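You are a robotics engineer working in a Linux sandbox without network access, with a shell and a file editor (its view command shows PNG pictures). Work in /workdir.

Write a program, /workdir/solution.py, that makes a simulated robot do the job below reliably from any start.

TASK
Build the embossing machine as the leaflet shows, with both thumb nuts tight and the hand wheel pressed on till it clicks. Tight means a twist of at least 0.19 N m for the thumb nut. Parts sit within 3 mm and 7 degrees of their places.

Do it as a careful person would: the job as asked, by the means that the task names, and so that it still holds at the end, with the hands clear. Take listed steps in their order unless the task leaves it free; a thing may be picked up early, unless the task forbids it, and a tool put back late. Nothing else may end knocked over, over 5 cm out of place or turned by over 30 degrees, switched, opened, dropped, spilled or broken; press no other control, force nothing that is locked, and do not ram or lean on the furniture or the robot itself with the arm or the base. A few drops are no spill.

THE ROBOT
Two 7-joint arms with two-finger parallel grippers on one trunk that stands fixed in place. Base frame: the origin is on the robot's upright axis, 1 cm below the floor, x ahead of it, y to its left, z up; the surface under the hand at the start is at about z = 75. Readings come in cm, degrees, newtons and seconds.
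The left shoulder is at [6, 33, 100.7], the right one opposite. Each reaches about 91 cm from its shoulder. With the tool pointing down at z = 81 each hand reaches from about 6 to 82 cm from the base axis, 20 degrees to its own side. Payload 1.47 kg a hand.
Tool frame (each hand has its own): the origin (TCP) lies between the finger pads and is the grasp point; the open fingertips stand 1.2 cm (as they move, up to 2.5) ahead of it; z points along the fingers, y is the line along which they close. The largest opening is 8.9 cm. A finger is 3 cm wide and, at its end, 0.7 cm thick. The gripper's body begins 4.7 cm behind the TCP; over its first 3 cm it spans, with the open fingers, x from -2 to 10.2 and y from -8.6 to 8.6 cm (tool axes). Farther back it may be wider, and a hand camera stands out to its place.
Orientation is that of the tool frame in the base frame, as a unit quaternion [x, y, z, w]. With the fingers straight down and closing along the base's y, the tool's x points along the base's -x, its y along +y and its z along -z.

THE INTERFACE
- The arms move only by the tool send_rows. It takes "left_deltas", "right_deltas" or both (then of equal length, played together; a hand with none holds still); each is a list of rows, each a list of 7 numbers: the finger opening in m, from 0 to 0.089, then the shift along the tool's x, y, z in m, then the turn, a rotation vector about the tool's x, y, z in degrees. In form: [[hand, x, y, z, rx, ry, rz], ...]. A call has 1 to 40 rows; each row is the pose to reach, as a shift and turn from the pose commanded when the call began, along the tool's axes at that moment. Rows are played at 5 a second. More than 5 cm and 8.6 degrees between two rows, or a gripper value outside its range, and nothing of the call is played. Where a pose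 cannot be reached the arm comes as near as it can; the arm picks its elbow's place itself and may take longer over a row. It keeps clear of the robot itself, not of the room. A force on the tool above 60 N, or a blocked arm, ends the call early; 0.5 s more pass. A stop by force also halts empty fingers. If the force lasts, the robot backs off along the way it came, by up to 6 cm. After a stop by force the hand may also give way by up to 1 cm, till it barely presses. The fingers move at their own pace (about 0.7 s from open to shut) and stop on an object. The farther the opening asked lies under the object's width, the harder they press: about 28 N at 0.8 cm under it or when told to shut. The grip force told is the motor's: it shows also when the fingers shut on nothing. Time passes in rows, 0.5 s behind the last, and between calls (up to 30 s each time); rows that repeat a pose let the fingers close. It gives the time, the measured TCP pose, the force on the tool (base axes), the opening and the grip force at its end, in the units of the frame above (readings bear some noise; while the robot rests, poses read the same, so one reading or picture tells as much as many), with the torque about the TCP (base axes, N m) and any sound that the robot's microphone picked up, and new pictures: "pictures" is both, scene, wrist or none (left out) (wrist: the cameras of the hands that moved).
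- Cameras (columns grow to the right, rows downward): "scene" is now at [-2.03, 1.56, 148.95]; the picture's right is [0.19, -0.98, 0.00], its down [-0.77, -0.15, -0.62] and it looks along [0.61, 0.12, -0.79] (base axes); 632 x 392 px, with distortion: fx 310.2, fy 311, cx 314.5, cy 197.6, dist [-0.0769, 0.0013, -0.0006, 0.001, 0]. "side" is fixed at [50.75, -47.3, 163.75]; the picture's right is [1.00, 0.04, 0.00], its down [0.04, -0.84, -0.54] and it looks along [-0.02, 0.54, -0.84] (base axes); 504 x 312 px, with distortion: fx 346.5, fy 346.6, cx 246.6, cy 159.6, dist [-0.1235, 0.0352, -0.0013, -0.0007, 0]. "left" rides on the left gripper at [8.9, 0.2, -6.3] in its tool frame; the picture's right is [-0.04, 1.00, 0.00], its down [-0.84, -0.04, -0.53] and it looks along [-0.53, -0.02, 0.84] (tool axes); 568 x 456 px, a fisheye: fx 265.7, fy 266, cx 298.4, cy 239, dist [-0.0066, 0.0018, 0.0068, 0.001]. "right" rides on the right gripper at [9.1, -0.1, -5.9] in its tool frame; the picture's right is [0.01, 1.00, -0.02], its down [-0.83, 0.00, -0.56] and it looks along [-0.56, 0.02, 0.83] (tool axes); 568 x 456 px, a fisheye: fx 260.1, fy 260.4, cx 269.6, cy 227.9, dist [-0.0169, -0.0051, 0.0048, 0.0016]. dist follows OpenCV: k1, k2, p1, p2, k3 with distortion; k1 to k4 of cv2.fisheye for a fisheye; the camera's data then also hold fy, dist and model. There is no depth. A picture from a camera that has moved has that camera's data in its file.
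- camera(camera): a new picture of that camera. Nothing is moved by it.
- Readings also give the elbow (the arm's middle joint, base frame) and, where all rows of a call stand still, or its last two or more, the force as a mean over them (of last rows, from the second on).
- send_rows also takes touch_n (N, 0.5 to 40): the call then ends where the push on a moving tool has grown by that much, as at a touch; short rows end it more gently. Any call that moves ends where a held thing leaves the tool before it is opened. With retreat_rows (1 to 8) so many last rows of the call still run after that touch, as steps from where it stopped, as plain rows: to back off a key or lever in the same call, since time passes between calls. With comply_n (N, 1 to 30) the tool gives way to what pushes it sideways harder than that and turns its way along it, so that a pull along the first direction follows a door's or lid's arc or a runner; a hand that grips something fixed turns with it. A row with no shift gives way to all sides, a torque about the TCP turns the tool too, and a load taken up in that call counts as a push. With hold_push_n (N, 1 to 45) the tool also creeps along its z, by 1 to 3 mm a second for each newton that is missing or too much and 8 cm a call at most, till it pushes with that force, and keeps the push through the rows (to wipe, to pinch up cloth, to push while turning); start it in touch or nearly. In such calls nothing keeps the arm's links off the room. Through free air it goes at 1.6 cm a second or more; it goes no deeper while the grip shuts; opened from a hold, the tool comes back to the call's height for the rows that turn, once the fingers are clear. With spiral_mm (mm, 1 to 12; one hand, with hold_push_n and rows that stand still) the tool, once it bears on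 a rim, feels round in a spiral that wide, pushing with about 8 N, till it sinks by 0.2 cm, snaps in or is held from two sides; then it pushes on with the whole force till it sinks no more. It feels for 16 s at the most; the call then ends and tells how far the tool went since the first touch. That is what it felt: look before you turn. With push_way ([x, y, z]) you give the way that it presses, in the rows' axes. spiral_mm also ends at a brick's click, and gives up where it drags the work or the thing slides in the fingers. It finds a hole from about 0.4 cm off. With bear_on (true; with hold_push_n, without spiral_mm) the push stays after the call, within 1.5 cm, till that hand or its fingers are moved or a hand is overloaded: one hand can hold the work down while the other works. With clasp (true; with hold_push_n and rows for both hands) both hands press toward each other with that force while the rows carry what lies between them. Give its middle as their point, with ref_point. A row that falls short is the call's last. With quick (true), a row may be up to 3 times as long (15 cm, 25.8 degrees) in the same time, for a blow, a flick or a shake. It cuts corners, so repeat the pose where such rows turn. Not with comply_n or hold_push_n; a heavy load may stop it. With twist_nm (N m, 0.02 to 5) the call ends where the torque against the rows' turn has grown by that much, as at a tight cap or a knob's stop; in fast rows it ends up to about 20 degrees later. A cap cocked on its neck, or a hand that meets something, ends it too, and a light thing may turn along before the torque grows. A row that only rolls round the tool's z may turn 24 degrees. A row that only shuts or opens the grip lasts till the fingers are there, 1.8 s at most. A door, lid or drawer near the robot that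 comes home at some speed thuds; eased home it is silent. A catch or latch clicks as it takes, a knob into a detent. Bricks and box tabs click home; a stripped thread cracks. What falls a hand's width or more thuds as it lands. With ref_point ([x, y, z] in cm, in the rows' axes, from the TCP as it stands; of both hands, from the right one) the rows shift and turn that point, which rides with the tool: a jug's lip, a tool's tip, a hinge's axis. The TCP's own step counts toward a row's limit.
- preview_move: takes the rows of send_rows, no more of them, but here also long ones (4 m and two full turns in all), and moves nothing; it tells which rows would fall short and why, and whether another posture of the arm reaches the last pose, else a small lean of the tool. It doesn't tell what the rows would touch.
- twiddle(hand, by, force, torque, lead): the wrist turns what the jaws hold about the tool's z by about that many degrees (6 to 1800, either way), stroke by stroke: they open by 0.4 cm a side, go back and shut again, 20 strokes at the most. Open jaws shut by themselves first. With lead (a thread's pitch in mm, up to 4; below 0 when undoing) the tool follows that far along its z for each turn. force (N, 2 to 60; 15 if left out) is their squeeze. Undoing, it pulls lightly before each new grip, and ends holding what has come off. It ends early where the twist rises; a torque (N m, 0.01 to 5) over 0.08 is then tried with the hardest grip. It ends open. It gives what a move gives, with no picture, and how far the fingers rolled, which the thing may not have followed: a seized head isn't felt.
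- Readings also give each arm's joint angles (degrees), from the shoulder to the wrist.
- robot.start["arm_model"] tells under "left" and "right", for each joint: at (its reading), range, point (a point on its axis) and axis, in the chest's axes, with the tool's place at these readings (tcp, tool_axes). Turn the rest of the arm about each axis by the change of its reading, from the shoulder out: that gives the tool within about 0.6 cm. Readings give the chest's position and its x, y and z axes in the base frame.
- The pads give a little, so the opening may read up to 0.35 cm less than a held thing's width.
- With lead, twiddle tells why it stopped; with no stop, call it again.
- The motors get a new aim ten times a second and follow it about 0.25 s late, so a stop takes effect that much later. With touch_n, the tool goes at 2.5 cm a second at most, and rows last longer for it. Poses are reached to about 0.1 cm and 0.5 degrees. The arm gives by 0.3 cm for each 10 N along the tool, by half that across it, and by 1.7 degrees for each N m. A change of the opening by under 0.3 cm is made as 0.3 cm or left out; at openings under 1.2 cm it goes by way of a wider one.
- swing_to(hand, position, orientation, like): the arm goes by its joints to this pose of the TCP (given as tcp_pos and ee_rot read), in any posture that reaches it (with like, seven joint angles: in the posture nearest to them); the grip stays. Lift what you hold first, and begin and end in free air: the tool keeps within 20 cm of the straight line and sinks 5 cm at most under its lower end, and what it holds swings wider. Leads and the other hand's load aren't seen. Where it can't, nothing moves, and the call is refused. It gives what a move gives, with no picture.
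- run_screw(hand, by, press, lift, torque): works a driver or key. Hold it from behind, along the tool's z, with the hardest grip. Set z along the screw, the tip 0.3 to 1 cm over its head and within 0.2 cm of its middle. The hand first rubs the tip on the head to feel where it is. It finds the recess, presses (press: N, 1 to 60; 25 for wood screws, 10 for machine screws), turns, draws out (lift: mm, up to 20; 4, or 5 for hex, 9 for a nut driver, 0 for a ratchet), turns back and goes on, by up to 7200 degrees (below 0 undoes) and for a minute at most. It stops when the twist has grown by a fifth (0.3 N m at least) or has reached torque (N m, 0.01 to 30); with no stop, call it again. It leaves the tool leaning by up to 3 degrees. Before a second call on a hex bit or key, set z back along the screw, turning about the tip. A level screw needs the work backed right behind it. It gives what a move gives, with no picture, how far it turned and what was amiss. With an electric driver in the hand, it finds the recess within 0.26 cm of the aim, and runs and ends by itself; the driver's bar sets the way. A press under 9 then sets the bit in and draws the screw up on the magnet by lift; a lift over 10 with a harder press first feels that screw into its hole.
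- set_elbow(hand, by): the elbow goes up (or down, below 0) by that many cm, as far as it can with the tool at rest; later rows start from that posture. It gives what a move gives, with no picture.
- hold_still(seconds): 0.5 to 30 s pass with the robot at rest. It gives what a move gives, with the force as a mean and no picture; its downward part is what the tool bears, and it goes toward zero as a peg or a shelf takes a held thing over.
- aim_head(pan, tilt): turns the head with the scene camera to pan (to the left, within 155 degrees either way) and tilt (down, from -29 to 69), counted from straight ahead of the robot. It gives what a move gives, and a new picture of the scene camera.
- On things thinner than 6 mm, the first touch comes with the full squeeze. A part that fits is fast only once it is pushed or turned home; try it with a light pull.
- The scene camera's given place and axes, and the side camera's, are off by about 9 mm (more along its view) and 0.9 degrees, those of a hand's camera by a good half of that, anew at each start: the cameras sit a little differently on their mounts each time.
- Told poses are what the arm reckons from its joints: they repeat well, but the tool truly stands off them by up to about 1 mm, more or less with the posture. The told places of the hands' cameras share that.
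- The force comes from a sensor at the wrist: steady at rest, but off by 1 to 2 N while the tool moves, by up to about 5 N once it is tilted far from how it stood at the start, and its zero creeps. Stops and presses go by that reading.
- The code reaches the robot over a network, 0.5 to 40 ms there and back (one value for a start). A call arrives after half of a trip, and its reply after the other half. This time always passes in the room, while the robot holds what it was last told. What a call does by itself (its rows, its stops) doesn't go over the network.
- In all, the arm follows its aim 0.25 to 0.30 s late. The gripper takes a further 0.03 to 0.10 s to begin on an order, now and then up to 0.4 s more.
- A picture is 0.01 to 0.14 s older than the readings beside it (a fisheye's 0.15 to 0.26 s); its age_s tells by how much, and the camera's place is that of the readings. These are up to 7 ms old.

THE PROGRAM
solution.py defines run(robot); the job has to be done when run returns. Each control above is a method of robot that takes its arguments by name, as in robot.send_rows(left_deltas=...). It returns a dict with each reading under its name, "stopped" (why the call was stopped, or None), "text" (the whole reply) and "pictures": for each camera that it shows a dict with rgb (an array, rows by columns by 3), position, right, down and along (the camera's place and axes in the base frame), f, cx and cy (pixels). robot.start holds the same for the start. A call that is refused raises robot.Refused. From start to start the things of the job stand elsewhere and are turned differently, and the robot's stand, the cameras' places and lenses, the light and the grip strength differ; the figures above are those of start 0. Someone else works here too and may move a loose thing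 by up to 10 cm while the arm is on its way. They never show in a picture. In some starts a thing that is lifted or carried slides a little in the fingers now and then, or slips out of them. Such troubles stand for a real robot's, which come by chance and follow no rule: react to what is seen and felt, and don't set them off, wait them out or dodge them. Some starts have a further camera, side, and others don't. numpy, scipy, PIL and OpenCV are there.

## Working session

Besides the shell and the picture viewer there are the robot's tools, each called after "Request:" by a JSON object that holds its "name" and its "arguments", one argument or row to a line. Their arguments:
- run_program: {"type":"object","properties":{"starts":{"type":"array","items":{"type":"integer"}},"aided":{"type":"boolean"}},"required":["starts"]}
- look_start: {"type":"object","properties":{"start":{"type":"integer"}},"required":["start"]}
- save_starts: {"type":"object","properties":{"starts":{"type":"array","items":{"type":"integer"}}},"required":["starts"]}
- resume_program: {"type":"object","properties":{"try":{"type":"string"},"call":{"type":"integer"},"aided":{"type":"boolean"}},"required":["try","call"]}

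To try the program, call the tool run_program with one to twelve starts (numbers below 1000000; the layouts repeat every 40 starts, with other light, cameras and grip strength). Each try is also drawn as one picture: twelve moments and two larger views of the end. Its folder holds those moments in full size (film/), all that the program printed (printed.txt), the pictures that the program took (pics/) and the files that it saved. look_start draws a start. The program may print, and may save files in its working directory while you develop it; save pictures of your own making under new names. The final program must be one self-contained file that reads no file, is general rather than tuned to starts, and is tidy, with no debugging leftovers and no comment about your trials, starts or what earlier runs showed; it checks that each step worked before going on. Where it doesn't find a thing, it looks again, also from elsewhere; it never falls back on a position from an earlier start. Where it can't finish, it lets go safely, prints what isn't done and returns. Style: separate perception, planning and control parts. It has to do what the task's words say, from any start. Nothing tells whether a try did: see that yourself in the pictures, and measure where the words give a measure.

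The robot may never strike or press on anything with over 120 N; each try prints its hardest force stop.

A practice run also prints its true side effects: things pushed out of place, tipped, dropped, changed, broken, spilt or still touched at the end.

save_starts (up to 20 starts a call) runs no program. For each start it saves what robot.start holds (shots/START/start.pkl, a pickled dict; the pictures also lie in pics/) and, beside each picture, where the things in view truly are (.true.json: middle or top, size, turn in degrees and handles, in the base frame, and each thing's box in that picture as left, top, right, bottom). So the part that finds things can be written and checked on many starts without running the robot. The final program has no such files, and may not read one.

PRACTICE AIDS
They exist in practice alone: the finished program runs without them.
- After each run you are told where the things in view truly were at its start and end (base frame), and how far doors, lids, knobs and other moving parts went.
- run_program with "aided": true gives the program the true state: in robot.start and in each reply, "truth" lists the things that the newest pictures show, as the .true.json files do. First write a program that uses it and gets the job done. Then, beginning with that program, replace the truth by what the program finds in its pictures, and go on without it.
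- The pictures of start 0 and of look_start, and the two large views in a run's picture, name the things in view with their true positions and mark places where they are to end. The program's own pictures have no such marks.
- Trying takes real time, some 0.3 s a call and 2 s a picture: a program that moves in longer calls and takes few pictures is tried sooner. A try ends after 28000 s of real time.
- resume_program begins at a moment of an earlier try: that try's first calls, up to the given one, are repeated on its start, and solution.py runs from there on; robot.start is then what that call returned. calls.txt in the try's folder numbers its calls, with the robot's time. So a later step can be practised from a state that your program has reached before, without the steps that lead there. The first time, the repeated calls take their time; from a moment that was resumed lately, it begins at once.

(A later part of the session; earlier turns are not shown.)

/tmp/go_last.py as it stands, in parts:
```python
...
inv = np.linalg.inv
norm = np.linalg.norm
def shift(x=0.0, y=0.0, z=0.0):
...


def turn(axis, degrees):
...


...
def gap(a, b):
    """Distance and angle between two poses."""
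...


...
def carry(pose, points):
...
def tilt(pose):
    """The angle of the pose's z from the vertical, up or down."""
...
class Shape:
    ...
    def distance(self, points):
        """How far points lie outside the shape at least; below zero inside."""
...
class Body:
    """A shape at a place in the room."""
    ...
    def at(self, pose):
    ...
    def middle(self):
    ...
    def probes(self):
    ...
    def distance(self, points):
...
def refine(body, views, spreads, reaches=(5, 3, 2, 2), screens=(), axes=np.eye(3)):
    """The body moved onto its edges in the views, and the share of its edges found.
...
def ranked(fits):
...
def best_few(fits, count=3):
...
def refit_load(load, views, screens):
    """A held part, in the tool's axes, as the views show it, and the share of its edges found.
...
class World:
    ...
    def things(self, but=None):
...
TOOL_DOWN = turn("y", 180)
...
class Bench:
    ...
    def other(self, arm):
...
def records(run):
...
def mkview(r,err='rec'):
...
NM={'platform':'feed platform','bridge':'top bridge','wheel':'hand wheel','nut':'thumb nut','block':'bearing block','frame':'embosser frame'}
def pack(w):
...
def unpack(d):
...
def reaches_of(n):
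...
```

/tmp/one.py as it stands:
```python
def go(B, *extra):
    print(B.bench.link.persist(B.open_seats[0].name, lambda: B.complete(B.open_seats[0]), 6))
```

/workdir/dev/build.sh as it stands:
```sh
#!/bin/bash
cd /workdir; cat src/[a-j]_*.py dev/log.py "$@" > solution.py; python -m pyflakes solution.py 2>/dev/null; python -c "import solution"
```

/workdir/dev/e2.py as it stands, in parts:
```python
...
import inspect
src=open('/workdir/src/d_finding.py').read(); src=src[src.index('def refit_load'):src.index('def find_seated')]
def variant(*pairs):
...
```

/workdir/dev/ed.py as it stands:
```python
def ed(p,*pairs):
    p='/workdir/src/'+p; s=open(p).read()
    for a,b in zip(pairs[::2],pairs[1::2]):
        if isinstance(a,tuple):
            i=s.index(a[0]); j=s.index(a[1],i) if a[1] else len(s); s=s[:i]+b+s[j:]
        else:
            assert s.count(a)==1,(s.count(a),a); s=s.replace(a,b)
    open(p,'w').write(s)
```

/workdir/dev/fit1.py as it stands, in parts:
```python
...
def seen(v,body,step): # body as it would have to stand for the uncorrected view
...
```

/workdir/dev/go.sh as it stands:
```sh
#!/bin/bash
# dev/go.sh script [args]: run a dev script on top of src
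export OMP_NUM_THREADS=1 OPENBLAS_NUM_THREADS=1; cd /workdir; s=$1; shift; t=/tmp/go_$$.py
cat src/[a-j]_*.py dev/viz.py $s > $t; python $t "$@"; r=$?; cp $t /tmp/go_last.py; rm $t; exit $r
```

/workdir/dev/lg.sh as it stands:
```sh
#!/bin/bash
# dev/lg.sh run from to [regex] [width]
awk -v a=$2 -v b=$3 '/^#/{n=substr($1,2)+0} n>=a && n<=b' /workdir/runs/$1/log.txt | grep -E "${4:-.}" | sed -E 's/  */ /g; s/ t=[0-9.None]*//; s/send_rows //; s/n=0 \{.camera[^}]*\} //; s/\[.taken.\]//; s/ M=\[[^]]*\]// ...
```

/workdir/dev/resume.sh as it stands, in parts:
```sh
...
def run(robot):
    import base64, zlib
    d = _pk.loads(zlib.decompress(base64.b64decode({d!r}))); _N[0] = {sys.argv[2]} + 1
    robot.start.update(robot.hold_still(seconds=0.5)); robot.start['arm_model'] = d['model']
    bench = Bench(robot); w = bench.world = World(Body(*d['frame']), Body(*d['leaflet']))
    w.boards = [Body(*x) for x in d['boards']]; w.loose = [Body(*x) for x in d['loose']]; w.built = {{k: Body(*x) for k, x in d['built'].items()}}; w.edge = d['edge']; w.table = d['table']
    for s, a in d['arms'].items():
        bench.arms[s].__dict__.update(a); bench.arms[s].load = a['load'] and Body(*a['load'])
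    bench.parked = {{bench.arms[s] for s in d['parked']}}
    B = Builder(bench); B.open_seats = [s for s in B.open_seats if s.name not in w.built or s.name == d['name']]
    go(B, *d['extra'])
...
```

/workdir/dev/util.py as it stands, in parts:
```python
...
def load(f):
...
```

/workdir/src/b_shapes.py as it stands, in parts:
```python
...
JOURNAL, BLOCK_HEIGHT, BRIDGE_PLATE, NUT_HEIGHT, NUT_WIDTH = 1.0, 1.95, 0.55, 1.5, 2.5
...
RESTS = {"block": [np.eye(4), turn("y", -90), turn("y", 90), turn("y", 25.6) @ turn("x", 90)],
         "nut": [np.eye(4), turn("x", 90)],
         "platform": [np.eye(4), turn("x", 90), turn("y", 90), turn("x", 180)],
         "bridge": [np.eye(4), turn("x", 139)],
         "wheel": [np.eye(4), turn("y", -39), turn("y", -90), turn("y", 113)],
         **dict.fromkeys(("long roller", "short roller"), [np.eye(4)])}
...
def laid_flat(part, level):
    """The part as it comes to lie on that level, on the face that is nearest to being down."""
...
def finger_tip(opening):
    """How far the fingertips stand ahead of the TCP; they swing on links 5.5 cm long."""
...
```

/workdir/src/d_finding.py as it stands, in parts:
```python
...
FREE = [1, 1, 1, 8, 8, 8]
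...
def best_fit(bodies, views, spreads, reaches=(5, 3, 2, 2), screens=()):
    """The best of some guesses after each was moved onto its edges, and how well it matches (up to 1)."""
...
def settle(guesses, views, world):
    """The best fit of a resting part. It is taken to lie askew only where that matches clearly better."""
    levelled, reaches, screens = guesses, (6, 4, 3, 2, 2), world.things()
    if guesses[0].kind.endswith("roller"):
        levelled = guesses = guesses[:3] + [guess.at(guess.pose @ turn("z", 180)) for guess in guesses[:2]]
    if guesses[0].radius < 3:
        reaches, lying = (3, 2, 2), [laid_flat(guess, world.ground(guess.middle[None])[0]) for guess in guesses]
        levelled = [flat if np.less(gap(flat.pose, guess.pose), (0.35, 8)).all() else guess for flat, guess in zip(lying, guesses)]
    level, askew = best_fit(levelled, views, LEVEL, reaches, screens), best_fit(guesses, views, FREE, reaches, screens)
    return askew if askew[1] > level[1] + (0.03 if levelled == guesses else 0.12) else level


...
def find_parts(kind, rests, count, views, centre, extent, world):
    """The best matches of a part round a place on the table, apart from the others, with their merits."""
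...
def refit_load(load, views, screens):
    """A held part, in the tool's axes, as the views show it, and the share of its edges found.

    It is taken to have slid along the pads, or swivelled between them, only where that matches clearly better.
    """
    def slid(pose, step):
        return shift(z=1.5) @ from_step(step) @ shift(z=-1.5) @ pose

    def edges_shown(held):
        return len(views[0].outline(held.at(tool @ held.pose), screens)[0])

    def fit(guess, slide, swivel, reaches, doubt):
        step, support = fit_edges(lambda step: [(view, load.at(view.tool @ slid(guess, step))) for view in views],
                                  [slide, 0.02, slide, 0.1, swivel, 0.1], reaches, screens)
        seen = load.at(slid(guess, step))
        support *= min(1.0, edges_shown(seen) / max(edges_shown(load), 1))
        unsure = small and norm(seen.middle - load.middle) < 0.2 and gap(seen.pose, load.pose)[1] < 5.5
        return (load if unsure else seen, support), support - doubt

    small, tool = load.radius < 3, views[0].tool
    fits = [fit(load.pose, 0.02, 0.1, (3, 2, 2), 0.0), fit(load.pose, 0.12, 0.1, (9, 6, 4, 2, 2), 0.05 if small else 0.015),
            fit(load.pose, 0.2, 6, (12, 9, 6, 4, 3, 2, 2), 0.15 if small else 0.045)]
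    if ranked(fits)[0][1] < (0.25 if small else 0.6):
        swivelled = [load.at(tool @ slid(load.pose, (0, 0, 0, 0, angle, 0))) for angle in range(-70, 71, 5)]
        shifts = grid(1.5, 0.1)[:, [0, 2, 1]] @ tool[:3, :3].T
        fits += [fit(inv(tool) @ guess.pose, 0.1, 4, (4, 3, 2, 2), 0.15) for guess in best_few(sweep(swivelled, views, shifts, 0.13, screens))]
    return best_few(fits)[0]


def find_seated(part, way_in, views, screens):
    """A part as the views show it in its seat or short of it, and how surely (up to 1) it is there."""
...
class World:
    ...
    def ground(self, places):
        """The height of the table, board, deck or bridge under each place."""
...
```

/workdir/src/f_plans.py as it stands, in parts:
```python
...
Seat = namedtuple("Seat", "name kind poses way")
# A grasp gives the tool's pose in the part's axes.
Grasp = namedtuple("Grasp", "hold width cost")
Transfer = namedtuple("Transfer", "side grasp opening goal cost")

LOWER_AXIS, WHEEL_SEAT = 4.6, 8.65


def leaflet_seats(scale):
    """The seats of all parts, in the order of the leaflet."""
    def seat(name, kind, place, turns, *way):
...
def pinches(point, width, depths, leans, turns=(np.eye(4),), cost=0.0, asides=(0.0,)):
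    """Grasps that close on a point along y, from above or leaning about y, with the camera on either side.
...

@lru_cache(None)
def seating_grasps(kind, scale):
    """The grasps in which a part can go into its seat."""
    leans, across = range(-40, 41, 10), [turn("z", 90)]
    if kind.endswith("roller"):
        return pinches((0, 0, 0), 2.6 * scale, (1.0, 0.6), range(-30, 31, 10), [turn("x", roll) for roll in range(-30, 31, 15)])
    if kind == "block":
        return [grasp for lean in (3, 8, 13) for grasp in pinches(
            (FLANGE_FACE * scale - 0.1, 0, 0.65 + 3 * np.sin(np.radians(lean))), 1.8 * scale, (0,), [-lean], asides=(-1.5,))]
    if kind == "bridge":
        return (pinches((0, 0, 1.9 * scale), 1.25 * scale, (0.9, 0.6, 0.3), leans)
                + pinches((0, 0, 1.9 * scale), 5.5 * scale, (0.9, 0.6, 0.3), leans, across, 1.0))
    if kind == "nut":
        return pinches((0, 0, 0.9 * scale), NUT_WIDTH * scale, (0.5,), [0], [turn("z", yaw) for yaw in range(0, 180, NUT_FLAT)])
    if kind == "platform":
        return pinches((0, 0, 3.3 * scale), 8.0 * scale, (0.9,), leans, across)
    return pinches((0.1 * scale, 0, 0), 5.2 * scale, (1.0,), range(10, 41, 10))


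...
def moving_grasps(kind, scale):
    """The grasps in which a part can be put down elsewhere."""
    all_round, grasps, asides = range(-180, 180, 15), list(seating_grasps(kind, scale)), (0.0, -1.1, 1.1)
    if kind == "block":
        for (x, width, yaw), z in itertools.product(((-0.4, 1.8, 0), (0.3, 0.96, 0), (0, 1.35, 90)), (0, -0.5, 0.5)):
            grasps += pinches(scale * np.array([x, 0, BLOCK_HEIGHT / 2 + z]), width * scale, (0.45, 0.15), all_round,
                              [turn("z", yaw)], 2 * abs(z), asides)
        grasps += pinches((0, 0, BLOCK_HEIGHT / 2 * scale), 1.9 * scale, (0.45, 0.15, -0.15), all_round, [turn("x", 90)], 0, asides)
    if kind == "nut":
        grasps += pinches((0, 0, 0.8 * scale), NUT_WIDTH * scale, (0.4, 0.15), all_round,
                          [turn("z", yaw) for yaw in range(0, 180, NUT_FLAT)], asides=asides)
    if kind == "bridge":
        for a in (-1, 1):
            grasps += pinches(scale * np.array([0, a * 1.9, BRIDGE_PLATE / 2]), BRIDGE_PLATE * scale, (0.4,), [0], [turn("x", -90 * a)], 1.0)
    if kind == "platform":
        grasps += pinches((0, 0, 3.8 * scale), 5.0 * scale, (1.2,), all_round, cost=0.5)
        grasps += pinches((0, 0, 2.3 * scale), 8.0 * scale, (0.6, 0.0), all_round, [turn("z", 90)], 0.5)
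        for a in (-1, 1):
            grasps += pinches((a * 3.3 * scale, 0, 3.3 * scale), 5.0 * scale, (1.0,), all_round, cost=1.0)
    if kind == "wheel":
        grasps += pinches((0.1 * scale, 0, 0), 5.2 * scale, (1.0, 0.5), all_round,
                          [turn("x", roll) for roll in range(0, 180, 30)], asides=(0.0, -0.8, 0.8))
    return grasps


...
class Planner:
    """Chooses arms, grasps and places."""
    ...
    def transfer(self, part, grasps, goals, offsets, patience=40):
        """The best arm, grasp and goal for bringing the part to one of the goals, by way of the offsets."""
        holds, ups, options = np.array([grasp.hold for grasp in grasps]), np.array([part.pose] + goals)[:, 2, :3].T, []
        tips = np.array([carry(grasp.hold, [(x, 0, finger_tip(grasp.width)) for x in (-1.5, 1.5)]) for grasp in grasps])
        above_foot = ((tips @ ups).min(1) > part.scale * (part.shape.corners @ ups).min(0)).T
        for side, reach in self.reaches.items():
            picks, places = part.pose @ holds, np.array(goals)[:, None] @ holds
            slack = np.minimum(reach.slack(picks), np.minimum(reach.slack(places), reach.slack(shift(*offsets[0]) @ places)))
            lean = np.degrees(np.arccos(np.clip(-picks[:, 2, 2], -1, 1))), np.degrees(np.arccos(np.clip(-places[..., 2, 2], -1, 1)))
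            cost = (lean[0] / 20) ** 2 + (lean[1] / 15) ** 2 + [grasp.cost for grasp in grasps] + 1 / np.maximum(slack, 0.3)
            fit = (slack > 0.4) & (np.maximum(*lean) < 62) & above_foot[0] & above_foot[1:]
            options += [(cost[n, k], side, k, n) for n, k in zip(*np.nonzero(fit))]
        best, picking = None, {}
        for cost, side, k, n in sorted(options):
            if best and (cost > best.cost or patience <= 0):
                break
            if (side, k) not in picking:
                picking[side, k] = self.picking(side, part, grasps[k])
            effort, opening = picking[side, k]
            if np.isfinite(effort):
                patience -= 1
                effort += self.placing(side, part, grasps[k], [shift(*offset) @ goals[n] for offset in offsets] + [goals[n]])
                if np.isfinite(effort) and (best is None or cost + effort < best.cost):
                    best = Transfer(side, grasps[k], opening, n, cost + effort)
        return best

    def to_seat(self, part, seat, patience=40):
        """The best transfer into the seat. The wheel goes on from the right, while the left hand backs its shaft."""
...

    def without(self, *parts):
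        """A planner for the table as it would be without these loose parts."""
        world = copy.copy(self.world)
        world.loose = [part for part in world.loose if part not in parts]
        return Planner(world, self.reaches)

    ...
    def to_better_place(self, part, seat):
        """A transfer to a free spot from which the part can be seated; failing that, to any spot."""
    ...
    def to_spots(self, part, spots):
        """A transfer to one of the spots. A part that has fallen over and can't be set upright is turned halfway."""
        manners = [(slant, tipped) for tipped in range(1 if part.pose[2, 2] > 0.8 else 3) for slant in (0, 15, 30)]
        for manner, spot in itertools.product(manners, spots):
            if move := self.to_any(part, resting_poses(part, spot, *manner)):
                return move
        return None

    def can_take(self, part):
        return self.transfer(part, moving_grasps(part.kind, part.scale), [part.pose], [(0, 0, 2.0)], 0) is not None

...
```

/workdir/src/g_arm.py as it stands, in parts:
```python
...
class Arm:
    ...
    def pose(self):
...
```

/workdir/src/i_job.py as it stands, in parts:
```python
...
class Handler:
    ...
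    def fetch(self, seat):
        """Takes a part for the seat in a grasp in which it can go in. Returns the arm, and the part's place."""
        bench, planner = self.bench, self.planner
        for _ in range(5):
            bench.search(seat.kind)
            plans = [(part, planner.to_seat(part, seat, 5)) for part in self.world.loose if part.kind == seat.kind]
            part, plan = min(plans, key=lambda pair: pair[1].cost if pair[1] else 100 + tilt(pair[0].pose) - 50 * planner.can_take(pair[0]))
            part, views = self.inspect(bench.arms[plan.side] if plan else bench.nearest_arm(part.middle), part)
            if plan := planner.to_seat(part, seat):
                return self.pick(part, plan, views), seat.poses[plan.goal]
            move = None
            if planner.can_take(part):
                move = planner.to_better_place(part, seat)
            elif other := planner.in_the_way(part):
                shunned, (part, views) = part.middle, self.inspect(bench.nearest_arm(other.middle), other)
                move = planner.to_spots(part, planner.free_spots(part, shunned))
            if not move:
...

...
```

```bash
cd /workdir && grep -n "hold_still" src/g_arm.py; grep -n "1.33" src/b_shapes.py; cat > dev/e4.py <<'E'
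# small loads: support of the nominal pose and how far the best fit moves
out={}
for f in sorted(glob.glob('/tmp/sets/*.pkl')):
    D=pickle.load(open(f,'rb'))
    for i in D['loads']:
        r=D['R'][i]; l=r['state']['arms'][r['tag']]['load']
        if not l or l[0] not in sys.argv[1]: continue
        l=Body(*l); w=unpack(r['state']); v=mkview(r); v.riders.append(l.at(v.tool@l.pose)); b,s=refit_load(l,[v],w.things())
        T=[t for t in r['truth'] or [] if t['name']==NM.get(l.kind,l.kind) and norm(carry(r['tool'],l.middle)-t['centre'])<2.5]
        s0=refine(v.riders[-1],[v],[.02,.02,.02,.1,.1,.1],(3,2,2),w.things())[1]; out.setdefault(l.kind,[]).append(s0)
        if norm(b.middle-l.middle)>.01 or s0<.3: print(f[10:13]+':'+f[19:-4],i,l.kind,round(s0,2),round(s,2),(b.middle-l.middle).round(2),round(gap(b.pose,l.pose)[1]),'true',T and (carry(inv(r['tool']),T[0]['centre'])-l.middle).round(2),flush=True)
for k,s in out.items(): print(k,len(s),np.percentile(s,[1,5,25,50]))
E
dev/go.sh dev/e4.py "nut block"
```

```text
146:        self.link.call("hold_still", seconds=0.5)
68:        return Shape([lathe("z", ((0, 1.33), (NUT_HEIGHT, 1.33)))], 0.15, [(np.r_[0, 0, NUT_HEIGHT], 0.33)])
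024:1 65 nut 0.22 0.53 [0. 0. 0.] 0 true [-0.15  0.02  0.06]
024:1 66 nut 0.24 0.5 [0. 0. 0.] 0 true [-0.07  0.05  0.02]
024:10 26 block 0.25 0.55 [-0.24 -0.    0.04] 3 true [-0.   -0.   -0.15]
024:10 64 block 0.3 0.71 [0. 0. 0.] 0 true [-0.03 -0.02 -0.15]
024:10 77 nut 0.23 0.57 [0. 0. 0.] 0 true [ 0.02  0.09 -0.12]
024:10 78 nut 0.23 0.67 [0. 0. 0.] 0 true [-0.01  0.11 -0.12]
024:10 84 nut 0.34 0.67 [-0.1  -0.01  0.13] 6 true [-0.08 -0.11  0.07]
024:10 88 nut 0.25 0.59 [0. 0. 0.] 0 true [-0.1  -0.02 -0.2 ]
024:10 89 nut 0.25 0.56 [0. 0. 0.] 0 true [-0.1  -0.09 -0.16]
024:14 25 block 0.26 0.7 [0. 0. 0.] 0 true [ 0.1   0.03 -0.13]
024:14 44 block 0.38 0.56 [-0.09 -0.    0.02] 9 true [-0.06  0.   -0.09]
024:26 76 nut 0.15 0.49 [0. 0. 0.] 0 true [ 0.09  0.   -0.23]
024:38 31 block 0.38 0.75 [ 0.11 -0.01  0.2 ] 2 true [ 0.11 -0.04  0.23]
024:38 45 block 0.5 0.62 [-0.07 -0.   -0.14] 12 true [-0.07 -0.01 -0.22]
024:38 66 nut 0.28 0.38 [0. 0. 0.] 0 true [-0.08 -0.01  0.2 ]
024:38 67 nut 0.24 0.49 [0. 0. 0.] 0 true [-0.04 -0.04  0.16]
024:39 25 block 0.41 0.77 [-0.14  0.   -0.18] 0 true [-0.05 -0.06 -0.25]
025:1 82 nut 0.47 0.92 [-0.23  0.    0.22] 3 true [-0.01  0.1   0.07]
025:1 87 nut 0.26 0.59 [0. 0. 0.] 0 true [-0.01  0.06 -0.03]
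025:15 60 block 0.44 0.7 [ 0.24  0.02 -0.17] 2 true [ 0.07 -0.04  0.07]
025:26 86 nut 0.1 0.61 [0. 0. 0.] 0 true [-0.3   0.02 -0.1 ]
025:26 87 nut 0.14 0.3 [0. 0. 0.] 0 true [-0.26 -0.06 -0.18]
026:12 78 nut 0.09 0.54 [0. 0. 0.] 0 true [ 0.06  0.05 -0.01]
026:12 88 nut 0.19 0.58 [0. 0. 0.] 0 true [-0.04 -0.02 -0.  ]
026:13 70 nut 0.22 0.6 [0. 0. 0.] 0 true [ 0.17  0.01 -0.01]
026:14 49 block 0.58 0.81 [ 0.26 -0.    0.17] 8 true [ 0.21 -0.02  0.13]
026:14 65 nut 0.21 0.63 [0. 0. 0.] 0 true [ 0.09 -0.01  0.12]
026:14 66 nut 0.15 0.62 [0. 0. 0.] 0 true [ 0.08 -0.03  0.12]
026:14 67 nut 0.11 0.57 [0. 0. 0.] 0 true [0.1  0.03 0.1 ]
026:22 76 block 0.36 0.68 [0.14 0.   0.24] 5 true [-0.01 -0.03  0.05]
026:22 80 block 0.45 0.63 [0.04 0.02 0.13] 8 true [-0.04 -0.01 -0.14]
026:22 81 block 0.52 0.72 [-0.09 -0.   -0.25] 3 true [-0.04 -0.03 -0.28]
026:23 48 block 0.52 0.71 [-0.08  0.01  0.21] 3 true [-0.05  0.01  0.11]
026:23 109 nut 0.12 0.43 [0.14 0.   0.19] 0 true [0.14 0.   0.2 ]
026:3 79 nut 0.29 0.65 [0. 0. 0.] 0 true [ 0.02 -0.03  0.06]
026:3 83 nut 0.28 0.68 [0. 0. 0.] 0 true [-0.05  0.    0.1 ]
026:3 84 nut 0.24 0.67 [0. 0. 0.] 0 true [-0.07 -0.02  0.07]
026:4 76 block 0.5 0.79 [-0.06 -0.01  0.21] 3 true [ 0.03 -0.03  0.15]
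026:4 93 nut 0.08 0.58 [0. 0. 0.] 0 true [ 0.09  0.07 -0.  ]
026:4 94 nut 0.08 0.59 [0. 0. 0.] 0 true [0.12 0.04 0.02]
026:4 103 nut 0.24 0.59 [0. 0. 0.] 0 true [-0.06 -0.01  0.08]
026:7 31 block 0.39 0.79 [-0.03 -0.    0.23] 2 true [ 0.06 -0.09  0.05]
027:0 81 nut 0.27 0.63 [0. 0. 0.] 0 true [0.08 0.   0.13]
027:0 82 nut 0.29 0.66 [0. 0. 0.] 0 true [ 0.1  -0.05  0.12]
027:22 43 block 0.4 0.71 [-0.34  0.   -0.33] 8 true [-0.25  0.07 -0.67]
027:24 51 block 0.37 0.56 [ 0.14  0.01 -0.28] 1 true [ 0.07  0.02 -0.15]
027:25 65 nut 0.08 0.5 [0. 0. 0.] 0 true [0.   0.04 0.06]
027:25 66 nut 0.13 0.43 [0. 0. 0.] 0 true [ 0.04 -0.03 -0.  ]
027:25 76 nut 0.24 0.55 [0. 0. 0.] 0 true [ 0.03 -0.05  0.02]
027:27 83 nut 0.23 0.5 [0. 0. 0.] 0 true [-0.    0.08  0.08]
027:27 84 nut 0.18 0.51 [0. 0. 0.] 0 true [0.03 0.01 0.11]
027:28 77 block 0.28 0.41 [0. 0. 0.] 0 true [-0.07 -0.06 -0.19]
027:29 67 nut 0.28 0.63 [0. 0. 0.] 0 true [-0.03  0.03 -0.01]
027:29 78 nut 0.29 0.61 [0. 0. 0.] 0 true [-0.05 -0.    0.01]
027:30 26 block 0.45 0.6 [ 0.13 -0.01 -0.25] 2 true [ 0.04 -0.05 -0.03]
027:7 91 nut 0.21 0.6 [0. 0. 0.] 0 true [-0.08 -0.05  0.05]
027:7 92 nut 0.1 0.61 [0. 0. 0.] 0 true [-0.01 -0.03  0.03]
027:7 106 nut 0.08 0.4 [0. 0. 0.] 0 true [-0.05  0.07  0.18]
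027:7 107 nut 0.17 0.42 [0. 0. 0.] 0 true [-0.06 -0.01  0.14]
032:0 49 block 0.39 0.71 [-0.2  -0.01 -0.01] 0 true [-0.06 -0.02 -0.1 ]
032:0 53 block 0.42 0.69 [-0.12  0.    0.14] 6 true [-0.13  0.    0.07]
032:31 57 block 0.44 0.61 [ 0.13 -0.   -0.22] 1 true [ 0.05  0.   -0.07]
032:31 78 nut 0.21 0.54 [0. 0. 0.] 0 true [-0.1   0.04  0.07]
032:31 79 nut 0.24 0.57 [0. 0. 0.] 0 true [-0.08 -0.01  0.1 ]
032:32 27 block 0.29 0.48 [0. 0. 0.] 0 true [ 0.04 -0.03 -0.11]
032:32 33 block 0.54 0.65 [-0.23 -0.01 -0.13] 0 true [ 0.02  0.02 -0.32]
032:32 38 block 0.47 0.65 [ 0.24 -0.02 -0.19] 2 true [ 0.12  0.   -0.05]
032:32 68 nut 0.17 0.51 [0. 0. 0.] 0 true [-0.16  0.02  0.05]
032:32 69 nut 0.25 0.46 [0. 0. 0.] 0 true [-0.17 -0.02  0.02]
032:32 77 nut 0.28 0.56 [0. 0. 0.] 0 true [-0.16 -0.   -0.08]
032:33 75 nut 0.28 0.53 [0. 0. 0.] 0 true [-0.12  0.05 -0.06]
032:37 54 block 0.26 0.52 [0. 0. 0.] 0 true [-0.02  0.05 -0.19]
032:7 43 block 0.25 0.57 [0. 0. 0.] 0 true [-0.14 -0.07 -0.09]
032:7 54 block 0.55 0.7 [ 0.12 -0.01 -0.26] 2 true [-0.02  0.01  0.02]
033:46 73 nut 0.14 0.47 [0. 0. 0.] 0 true [ 0.02 -0.02  0.  ]
033:46 74 nut 0.18 0.56 [0. 0. 0.] 0 true [ 0.02 -0.07 -0.01]
033:48 76 nut 0.26 0.56 [0. 0. 0.] 0 true [ 0.09 -0.02  0.05]
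033:48 77 nut 0.2 0.49 [0. 0. 0.] 0 true [0.09 0.04 0.07]
033:49 32 block 0.28 0.65 [0. 0. 0.] 0 true [ 0.02  0.   -0.15]
033:49 57 block 0.23 0.61 [0. 0. 0.] 0 true [-0.04 -0.02 -0.13]
033:49 78 nut 0.27 0.32 [0. 0. 0.] 0 true [-0.02 -0.02 -0.05]
033:49 79 nut 0.3 0.45 [0. 0. 0.] 0 true [ 0.03  0.05 -0.  ]
033:56 66 nut 0.27 0.61 [0. 0. 0.] 0 true [ 0.09  0.02 -0.08]
033:58 31 block 0.48 0.7 [-0.2   0.    0.14] 3 true [-0.08 -0.01  0.01]
033:58 72 nut 0.19 0.46 [0. 0. 0.] 0 true [-0.07 -0.02  0.03]
033:58 73 nut 0.13 0.5 [0. 0. 0.] 0 true [-0.08  0.01  0.07]
033:58 81 nut 0.12 0.47 [ 0.13 -0.    0.16] 0 true [ 0.05 -0.03  0.11]
033:59 55 block 0.47 0.63 [ 0.15 -0.02 -0.16] 2 true [ 0.08 -0.01 -0.04]
033:59 67 nut 0.09 0.57 [-1.59  0.    0.63] 8 true [-0.38 -0.01 -0.15]
033:59 68 nut 0.13 0.54 [-1.6   0.    0.62] 8 true [-0.41  0.02 -0.17]
033:59 116 nut 0.09 0.68 [0. 0. 0.] 0 true [0.08 0.01 0.04]
033:59 126 nut 0.29 0.67 [0. 0. 0.] 0 true [-0.01 -0.08  0.08]
033:59 142 nut 0.09 0.59 [0. 0. 0.] 0 true [-0.08 -0.03 -0.09]
033:60 56 block 0.23 0.52 [0. 0. 0.] 0 true [ 0.02 -0.01 -0.18]
033:78 68 nut 0.3 0.6 [0. 0. 0.] 0 true [ 0.03 -0.    0.13]
block 491 [0.258 0.329 0.454 0.531]
nut 211 [0.077 0.113 0.279 0.431]
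```

```bash
cd /workdir && PYTHONPATH=dev python - <<'E'
from ed import ed
ed('d_finding.py','''    return best_few(fits)[0]


def find_seated''','''    seen, support = best_few(fits)[0]
    return (load, 0.0) if small and norm(seen.middle - load.middle) > 0.35 else (seen, support)


def find_seated''',
'''    It is taken to have slid along the pads, or swivelled between them, only where that matches clearly better.
''','''    It is taken to have slid along the pads, or swivelled between them, only where that matches clearly better.
    A small part that has slid far counts as not seen, since one camera can't tell its distance.
''',
'''    return askew if askew[1] > level[1]''','''    if guesses[0].kind == "bridge":
        bridge = askew[0].at(askew[0].pose @ shift(z=BRIDGE_PLATE * world.scale) @ turn("x", 180))
        askew = ranked([askew, best_fit([bridge], views, FREE, reaches, screens)])[0]
    return askew if askew[1] > level[1]''')
ed('i_job.py','''            plans = [(part, planner.to_seat(part, seat, 5)) for part in self.world.loose if part.kind == seat.kind]
            part, plan = min(plans, key=lambda pair: pair[1].cost if pair[1] else 100 + tilt(pair[0].pose) - 50 * planner.can_take(pair[0]))
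''','''            part, plan = planner.next_part(seat)
''')
ed('f_plans.py','''    def without(self, *parts):''','''    def next_part(self, seat):
        """The part to take for a seat, with its transfer if there is one. One that has fallen on the machine goes first."""
        def effort(part, plan):
            takeable = bool(plan) or self.can_take(part)
            fallen = self.world.ground(part.middle[None])[0] > self.world.table + 1.0
            return (plan.cost if plan else 100 + tilt(part.pose) - 50 * takeable) - 1000 * (fallen and takeable)

        plans = [(part, self.to_seat(part, seat, 5)) for part in self.world.loose if part.kind == seat.kind]
        return min(plans, key=lambda pair: effort(*pair))

    def without(self, *parts):''')
E
grep -E "found bridge" runs/0[23]*/log.txt | grep -vE "\(0\.[0-9]+, [0-9], " | cut -c1-120; grep -c "top bridge: .*held thing" runs/0[23]*/printed.txt | grep -v ":0"
cat > /tmp/a.py <<'E'
R=records('033_start60'); V=[mkview(R[i]) for i in (68,69,70)]; w=unpack(R[70]['state'])
for rests in (RESTS['bridge'][:1],RESTS['bridge']):
    F=find_parts('bridge',rests,1,V,np.array([66,14,75.]),15,w); print([(round(m,2),np.degrees(np.arccos(b.pose[2,2])),b.middle) for b,m in F])
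b=F[0][0]; w.loose.append(b); P=Planner(w,reaches_of(60)); seat=[s for s in leaflet_seats(w.scale) if s.kind=='bridge'][0]
pickle.dump(pack(w),open('/tmp/w60.pkl','wb'))
for k in range(5):
    t=time.time(); p=P.to_seat(b,seat); print('seat',p and p.cost,'take',P.can_take(b))
    if p: break
    m=P.to_better_place(b,seat); print(time.time()-t)
    if not m: break
    g=m[1]; print(m[0].side,m[0].grasp.width,'lean',np.degrees(np.arccos(-(b.pose@m[0].grasp.hold)[2,2])),np.degrees(np.arccos(-(g@m[0].grasp.hold)[2,2])),'goal tilt',np.degrees(np.arccos(g[2,2])),g[:3,3])
    w.loose.remove(b); b=laid_flat(b.at(g),b.at(g).probes[:,2].min()); w.loose.append(b)
E
dev/go.sh /tmp/a.py
```

```text
runs/025_start14/log.txt:>> found bridge [(0.79, 12, [65.6, 52.4, 76.9])]
runs/025_start26/log.txt:>> found bridge [(0.56, 41, [99.4, -7.0, 74.8])]
runs/026_start14/log.txt:>> found bridge [(0.79, 12, [65.6, 52.3, 76.8])]
runs/032_start37/log.txt:>> found bridge [(0.77, 10, [71.1, 13.1, 76.3])]
runs/033_start60/log.txt:>> found bridge [(0.46, 25, [65.1, 14.2, 78.1])]
runs/020_start16/printed.txt:1
runs/026_start17/printed.txt:1
runs/033_start60/printed.txt:1
[(np.float64(0.74), np.float64(153.32742519808951), array([64.353, 14.019, 76.452]))]
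[(np.float64(0.75), np.float64(153.27844408305322), array([64.361, 13.957, 76.461]))]
seat None take False
1.06428861618042
```

```bash
cd /workdir && grep -n "\.hold\|grasp.width\|Grasp(" src/*.py | cut -c1-190; cat src/e_reach.py | sed -n 1,200p | grep -n "WIDE_OPEN\|SHUT\|CAMERA" 
```

```text
src/f_plans.py:40:    return [Grasp(shift(*point) @ spin @ turn("y", lean) @ shift(aside) @ turn("z", flip) @ TOOL_DOWN @ shift(z=depth - finger_tip(width)),
src/f_plans.py:127:        tool, obstacles = part.pose @ grasp.hold, self.world.things(but=part)
src/f_plans.py:129:        best, nearly_shut = (np.inf, None), min(grasp.width + 0.3, WIDE_OPEN)
src/f_plans.py:131:            opening = min(grasp.width + play, WIDE_OPEN)
src/f_plans.py:140:        return best[0] + 3 * mishaps + self.reaches[side].posture(way + [pose @ grasp.hold for pose in way_out(part)])[1], best[1]
src/f_plans.py:144:        tools, obstacles = [pose @ grasp.hold for pose in way], self.world.things(but=part)
src/f_plans.py:145:        opening = min(grasp.width + 0.7, WIDE_OPEN)
src/f_plans.py:156:        holds, ups, options = np.array([grasp.hold for grasp in grasps]), np.array([part.pose] + goals)[:, 2, :3].T, []
src/f_plans.py:157:        tips = np.array([carry(grasp.hold, [(x, 0, finger_tip(grasp.width)) for x in (-1.5, 1.5)]) for grasp in grasps])
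src/f_plans.py:270:                if np.isfinite(self.placing(side, part, Grasp(hold, width, 0.0), [shift(z=2.0) @ goal, goal])):
src/i_job.py:58:        tool = part.pose @ plan.grasp.hold
src/i_job.py:62:        tool = part.pose @ plan.grasp.hold
src/i_job.py:75:        if not arm.shut_on(plan.grasp.width):
src/i_job.py:86:        arm.load, arm.load_width = part.at(inv(plan.grasp.hold)), arm.opening
src/i_job.py:105:        if not self.holds(arm):
src/i_job.py:138:            if self.holds(arm):
6:SHUT, WIDE_OPEN = 0.6, 8.9
7:CAMERA = np.array([9.0, 0.0, -6.1])
176:        pose = shift(*(target - (distance + farther) * sight)) @ axes @ shift(*-CAMERA)
```

```bash
cd /workdir && PYTHONPATH=dev python - <<'E'
from ed import ed
ed('f_plans.py','''# A grasp gives the tool's pose in the part's axes.
Grasp = namedtuple("Grasp", "hold width cost")''','''# A grasp gives the tool's pose in the part's axes as the part is taken, and as it is carried. These differ where
# a plate is pinched askew: it swings into line with the fingers as it is lifted.
Grasp = namedtuple("Grasp", "hold carried width cost")''',
'''LOWER_AXIS, WHEEL_SEAT = 4.6, 8.65
''','''LOWER_AXIS, WHEEL_SEAT = 4.6, 8.65
SPAN_PER_DEGREE = 0.02
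''',
('    return [Grasp(shift(*point) @ spin','\n\n@lru_cache(None)\ndef seating'),'''    return [Grasp(hold, hold, width, cost + 2 * abs(depth - depths[0]) + 0.5 * abs(aside - asides[0]))
            for spin, lean, flip, depth, aside in itertools.product(turns, leans, (0, 180), depths, asides)
            for hold in [shift(*point) @ spin @ turn("y", lean) @ shift(aside, 0, finger_tip(width) - depth) @ turn("z", flip) @ TOOL_DOWN]]
''',
('''        for a in (-1, 1):
            grasps += pinches(scale * np.array([0, a * 1.9''','    if kind == "platform":\n        grasps += pinches((0, 0, 3.8'),'''        for a, askew in itertools.product((-1, 1), (0, 20, 35)):
            point, span = scale * np.array([0, a * 1.9, BRIDGE_PLATE / 2]), BRIDGE_PLATE * scale + SPAN_PER_DEGREE * askew
            taken, in_line = (pinches(point, span, (0.4,), [0], [turn("x", -a * (90 + over))], 1 + askew / 15) for over in (askew, 0))
            grasps += [grasp._replace(carried=other.hold) for grasp, other in zip(taken, in_line)]
''',
'tools, obstacles = [pose @ grasp.hold for pose in way]','tools, obstacles = [pose @ grasp.carried for pose in way]',
'picks, places = part.pose @ holds, np.array(goals)[:, None] @ holds','picks, places = part.pose @ holds, np.array(goals)[:, None] @ [grasp.carried for grasp in grasps]',
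'Grasp(hold, width, 0.0)','Grasp(hold, hold, width, 0.0)',
'''        manners = [(slant, tipped) for tipped in range(1 if part.pose[2, 2] > 0.8 else 3) for slant in (0, 15, 30)]
''','''        slants = (0, 30, 45) if part.kind == "bridge" else (0, 15, 30)
        manners = [(slant, tipped) for tipped in range(1 if part.pose[2, 2] > 0.8 else 3) for slant in slants]
''')
ed('i_job.py','''        arm.load, arm.load_width = part.at(inv(plan.grasp.hold)), arm.opening
''','''        arm.load = part.at(inv(plan.grasp.carried))
        arm.load_width = arm.opening - SPAN_PER_DEGREE * gap(plan.grasp.hold, plan.grasp.carried)[1]
''')
E
cat dev/p3.py; dev/go.sh /tmp/a.py
```

```text
# planning for tipped parts at random spots
rng=np.random.default_rng(1); kinds=sys.argv[1].split(',')
for n in sys.argv[2:]:
  for kind in kinds:
    for ri,rest in enumerate(RESTS[kind]+([turn('y',90)] if kind=='wheel' else [])):
        if not ri: continue
        w=unpack(pickle.load(open(f'dev/worlds/{n}.pkl','rb'))); P=Planner(w,reaches_of(int(n))); seats=leaflet_seats(w.scale); t0=time.time()
        g=P.station(seats[:9],seats[9:])
        if g is not None: w.frame=w.frame.at(g)
        for seat in seats:
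            p=[p for p in w.loose if p.kind==seat.kind][0]; w.loose.remove(p)
            if seat.kind==kind: break
            w.built[seat.name]=p.at(seat.poses[0])
        spots=P.free_spots(p); p=p.at(set_on(p,spots[rng.integers(len(spots))],turn('z',rng.uniform(0,360))@rest)); w.loose.append(p); s=f'{n} {kind} rest{ri}'
        for k in range(4):
            t=P.to_seat(p,seat)
            if t: break
            r=P.can_take(p) and P.to_better_place(p,seat)
            if not r: s+=' can_take' if P.can_take(p) else ' cannot take'; break
            m,goal=r; w.loose.remove(p); q=laid_flat(p.at(goal),p.at(goal).probes[:,2].min()); w.loose.append(q)
            s+=f' [w{m.grasp.width:.1f} c{m.grasp.cost:.1f} lean {tilt(p.pose@m.grasp.hold):.0f}>{tilt(goal@m.grasp.hold):.0f} fall {gap(goal,q.pose)[1]:.0f} up {q.pose[2,:3].round(1)}]'; p=q
        print(s,'OK' if t else 'FAIL',f'{time.time()-t0:.0f}s',flush=True)
[(np.float64(0.74), np.float64(153.32742519808951), array([64.353, 14.019, 76.452]))]
[(np.float64(0.75), np.float64(153.27844408305322), array([64.361, 13.957, 76.461]))]
seat None take False
1.0788929462432861
right 1.2735542519162393 lean 28.280113163556045 95.00000000000001 goal tilt 29.999999999999993 [40.     6.88  75.812]
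seat 0.08376409828880818 take True
```

```bash
cd /workdir && PYTHONPATH=dev python - <<'E'
from ed import ed
ed('f_plans.py','(0, 30, 45) if','(0, 45, 30) if',
'''        return self.transfer(part, moving_grasps(part.kind, part.scale), [part.pose], [(0, 0, 2.0)], 0) is not None''',
'''        grasps = [grasp._replace(carried=grasp.hold) for grasp in moving_grasps(part.kind, part.scale)]
        return self.transfer(part, grasps, [part.pose], [(0, 0, 2.0)], 0) is not None''')
E
dev/go.sh dev/p3.py bridge 0 1 2 3 4 5 10 11 14 15 17; dev/resume.sh 033_start60 234 /tmp/one.py
```

```text
0 bridge rest1 [w1.2 c3.3 lean 14>80 fall 45 up [0. 0. 1.]] OK 2s
1 bridge rest1 cannot take FAIL 0s
2 bridge rest1 [w1.3 c3.3 lean 14>80 fall 45 up [-0.  0.  1.]] OK 1s
3 bridge rest1 cannot take FAIL 0s
4 bridge rest1 [w1.3 c3.3 lean 14>80 fall 45 up [-0.  0.  1.]] OK 1s
5 bridge rest1 [w1.2 c3.3 lean 14>80 fall 45 up [0. 0. 1.]] OK 3s
10 bridge rest1 [w1.3 c3.3 lean 14>80 fall 45 up [-0.  0.  1.]] OK 1s
11 bridge rest1 [w1.3 c3.3 lean 14>80 fall 45 up [-0.  0.  1.]] OK 1s
14 bridge rest1 [w1.2 c3.3 lean 14>80 fall 45 up [0. 0. 1.]] OK 1s
15 bridge rest1 cannot take FAIL 0s
17 bridge rest1 cannot take FAIL 0s
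```

Request:
{"name": "resume_program", "arguments": {
  "try": "033_start60",
  "call": 234,
  "aided": true
}}

```text
start 60: the program crashed; ended at 782 s after 88 calls; force stops 0; side effects: emb bridge on the floor; picture: runs/035_start60/film.png
truly, at the start (base frame, cm): long roller middle [53.2, 14.3, 77.2], turned -163.0 degrees; short roller middle [59.5, 17.0, 77.2], turned -163.0 degrees; top bridge middle [66.5, 18.4, 77.2], turned 107.0 degrees; bearing block middle [45.1, -25.8, 76.1], turned 79.0 degrees; bearing block middle [39.5, -31.4, 75.4], turned 64.0 degrees; bearing block middle [49.3, -39.1, 76.1], turned 71.0 degrees; bearing block middle [41.2, -41.8, 76.1], turned -97.0 degrees; feed platform middle [59.7, -33.1, 77.1], turned 67.0 degrees; feed platform middle [58.5, -46.1, 77.1], turned -113.0 degrees; thumb nut middle [49.6, -46.1, 75.8], turned 166.0 degrees; thumb nut middle [47.0, -41.9, 75.8], turned 65.0 degrees; hand wheel middle [50.5, -31.3, 78.4], turned 73.0 degrees; embosser frame middle [58.2, -6.6, 80.6], turned -73.0 degrees; roller board middle [60.4, 17.1, 75.6], turned -73.0 degrees; fittings board middle [52.3, -37.9, 77.1], turned -107.0 degrees
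truly, at the end (base frame, cm): long roller middle [58.4, -7.3, 79.2], turned -163.0 degrees; short roller middle [58.2, -6.5, 82.3], turned -163.0 degrees; top bridge middle [45.2, 27.6, 1.9], turned -9.0 degrees; bearing block middle [56.7, -1.7, 80.7], turned 105.0 degrees; bearing block middle [59.7, -11.9, 80.7], turned -72.0 degrees; bearing block middle [59.8, -11.9, 83.8], turned -73.0 degrees; bearing block middle [56.7, -1.6, 83.8], turned 106.0 degrees; feed platform middle [59.7, -33.1, 77.1], turned 67.0 degrees; feed platform middle [58.5, -46.1, 77.1], turned -113.0 degrees; thumb nut middle [49.6, -46.1, 75.8], turned 166.0 degrees; thumb nut middle [47.0, -41.9, 75.8], turned 65.0 degrees; hand wheel middle [50.5, -31.3, 78.4], turned 73.0 degrees; roller board middle [60.4, 17.1, 75.6], turned -73.0 degrees; embosser frame middle [58.2, -6.8, 80.6], turned -73.0 degrees; embosser leaflet middle [88.1, -8.6, 87.7], turned -117.0 degrees; fittings board middle [52.3, -37.9, 77.1], turned -107.0 degrees
top bridge: there is no way to take the top bridge to its place
top bridge: there is no way to take the top bridge to its place
top bridge: the bridge is not where it was
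Traceback (most recent call last):
  File "solution.py", line 2406, in run
    go(B, *d['extra'])
    ~~^^^^^^^^^^^^^^^^
  File "solution.py", line 2409, in go
    print(B.bench.link.persist(B.open_seats[0].name, lambda: B.complete(B.open_seats[0]), 6))
          ~~~~~~~~~~~~~~~~~~~~^^^^^^^^^^^^^^^^^^^^^^^^^^^^^^^^^^^^^^^^^^^^^^^^^^^^^^^^^^^^^^
  File "solution.py", line 1507, in persist
    step()
    ~~~~^^
  File "solution.py", line 2409, in <lambda>
    print(B.bench.link.persist(B.open_seats[0].name, lambda: B.complete(B.open_seats[0]), 6))
                                                             ~~~~~~~~~~^^^^^^^^^^^^^^^^^
  File "solution.py", line 2311, in complete
    self.fit(seat)
    ~~~~~~~~^^^^^^
  File "solution.py", line 2266, in fit
    arm, place = self.fetch(seat)
                 ~~~~~~~~~~^^^^^^
  File "solution.py", line 1969, in fetch
    bench.search(seat.kind)
    ~~~~~~~~~~~~^^^^^^^^^^^
  File "solution.py", line 1813, in search
    self.look_round(kind, place)
    ~~~~~~~~~~~~~~~^^^^^^^^^^^^^
  File "solution.py", line 1795, in look_round
    place = np.r_[place[:2], self.world.table]
                  ~~~~~^^^^
TypeError: 'NoneType' object is not subscriptable
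```

```bash
cd /workdir && sed -i 's/B = Builder(bench); /B = Builder(bench); B.taken_from = w.frame.middle; /' dev/resume.sh; dev/lg.sh 035_start60 235 312 "^>>|left n=|right n=|swing|camera" 170 | grep -v hold_still | sed -E 's/ q=\[[^]]*\]//' | tail -52
```

```text
#259 swing_to left n=0 p=[62.06, 13.48, 88.57] F=[0.2, -0.3, -0.4] w=8.88/0.1 
#261 camera left view 6 
>> sight bridge 0.64 0.35 [-0.08 -0.01 0.07 0.52 2.08 -0.09] e [ 0.01 -0.05 0.17] yaw 0.3 tilt 153
>> TROUBLE there is no way to take the top bridge to its place
>> ===== top bridge call 261 cpu 7
#262 left n=5 p=[66.59, 14.38, 90.72] F=[-0.22, -0.25, -0.46] w=8.88/0.0 
#264 camera left view 7 
#265 left n=23 p=[65.98, 12.17, 88.5] F=[-0.01, -0.26, -0.11] w=8.88/0.1 
#266 swing_to left n=0 p=[66.01, 12.11, 88.55] F=[-0.4, -0.4, -0.4] w=8.88/0.1 
#268 camera left view 8 
>> sight bridge 0.85 0.91 [ 0.05 0.08 -0.15 6.87 -1.89 0.28] e [ 0.02 -0.04 -0.01] yaw -0.2 tilt 153
#269 left n=28 p=[31.86, 42.06, 111.78] F=[-0.41, 0.09, -0.47] w=8.88/0.0 
#270 right n=37 p=[60.46, 13.3, 83.15] F=[-0.49, -0.46, -0.49] w=2.65/0.0 
#271 swing_to right n=0 p=[60.38, 13.32, 83.18] F=[-0.5, -0.5, -0.5] w=2.65/0.1 
#273 camera right view 9 
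>> sight bridge 0.73 0.75 [ 0.03 -0.04 0.02 -0. -0.05 -0.1 ] e [ 0.05 0. -0.01] yaw -0.3 tilt 153
#274 right n=11 {'touch_n': 4.0} p=[61.85, 13.66, 80.33] F=[-0.47, -0.47, -0.4] w=2.65/0.1 
#275 right n=4 {'touch_n': 4.0} p=[61.91, 13.58, 80.1] F=[-0.69, -0.5, -0.42] w=2.65/0.0 
#276 right n=2 p=[62.12, 13.6, 80.54] F=[-0.03, -0.78, 1.96] w=0.99/28.1 
#277 right n=7 {'touch_n': 12.0} p=[61.99, 13.51, 82.55] F=[-0.5, -0.6, -1.3] w=0.64/27.9 
#278 right n=27 p=[39.96, 3.98, 81.61] F=[-1.16, -0.49, -1.12] w=0.64/27.8 
#279 swing_to right n=0 p=[40.02, 4.0, 81.45] F=[-1.1, -0.6, -1.0] w=0.64/28.0 
#281 camera right view 10 
>> load 0.64 [ 0.07 0.37 -0. -0.05 0.03 -1.53] e [-0.33 -0.01 -0.26] yaw 0.9 tilt 46
#282 right n=18 {'touch_n': 4.0} p=[40.04, 3.63, 79.93] F=[-1.0, -0.3, -0.8] w=0.64/27.7 ["stopped in row 15 (right hand) touch
#283 right n=2 p=[40.03, 3.62, 79.88] F=[-1.22, -0.51, -0.43] w=1.4/0.3 
#284 right n=7 p=[40.1, 1.16, 82.34] F=[-1.3, -0.5, -0.4] w=1.4/0.1 ['heard: thud']
#285 right n=18 p=[39.61, 5.16, 90.03] F=[0.29, -0.66, -0.45] w=8.83/0.1 
#287 camera right view 11 
#288 right n=22 p=[37.75, 6.61, 87.84] F=[0.1, -0.58, -0.35] w=8.83/0.0 
#290 camera right view 12 
>> sight bridge 0.0 0.0 [-0.09 0.36 0. 0. -0. 3.98] e [-17.45 10.72 -73.75] yaw -12.8 tilt 136
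>> TROUBLE the bridge is not where it was
>> ===== top bridge call 290 cpu 11
#291 right n=30 p=[32.13, -41.98, 111.98] F=[-0.11, -0.61, -0.37] w=8.83/0.1 
#292 left n=25 p=[47.01, 6.83, 88.43] F=[-0.19, -0.22, -0.33] w=8.88/0.0 
#293 swing_to left n=0 p=[46.97, 6.8, 88.46] F=[-0.2, 0.3, 0.2] w=8.88/0.0 
#295 camera left view 13 
#296 left n=13 p=[39.79, 5.27, 89.25] F=[-0.49, -0.29, 0.01] w=8.88/0.0 
#298 camera left view 14 
#299 left n=28 p=[41.01, 5.05, 86.93] F=[0.1, -0.07, 0.17] w=8.88/0.1 
#301 camera left view 15 
>> found bridge [(0.16, 50, [39.0, -10.0, 75.6])]
#302 left n=5 p=[39.14, 9.46, 89.25] F=[-0.28, 0.14, -0.2] w=8.88/0.0 
#304 camera left view 16 
#305 left n=22 p=[37.34, 7.79, 86.9] F=[0.08, 0.06, -0.16] w=8.88/0.1 
#307 camera left view 17 
#308 left n=40 p=[41.61, 9.58, 87.0] F=[0.2, 0.3, -0.1] w=8.88/0.1 
#309 left n=2 p=[41.6, 9.58, 87.01] F=[0.2, 0.2, -0.1] w=8.88/0.1 
#311 camera left view 18 
>> found bridge [(0.22, 40, [39.7, -7.3, 75.1])]
#312 left n=15 p=[65.49, 12.35, 89.17] F=[0.0, 0.12, -0.25] w=8.88/0.0 
```

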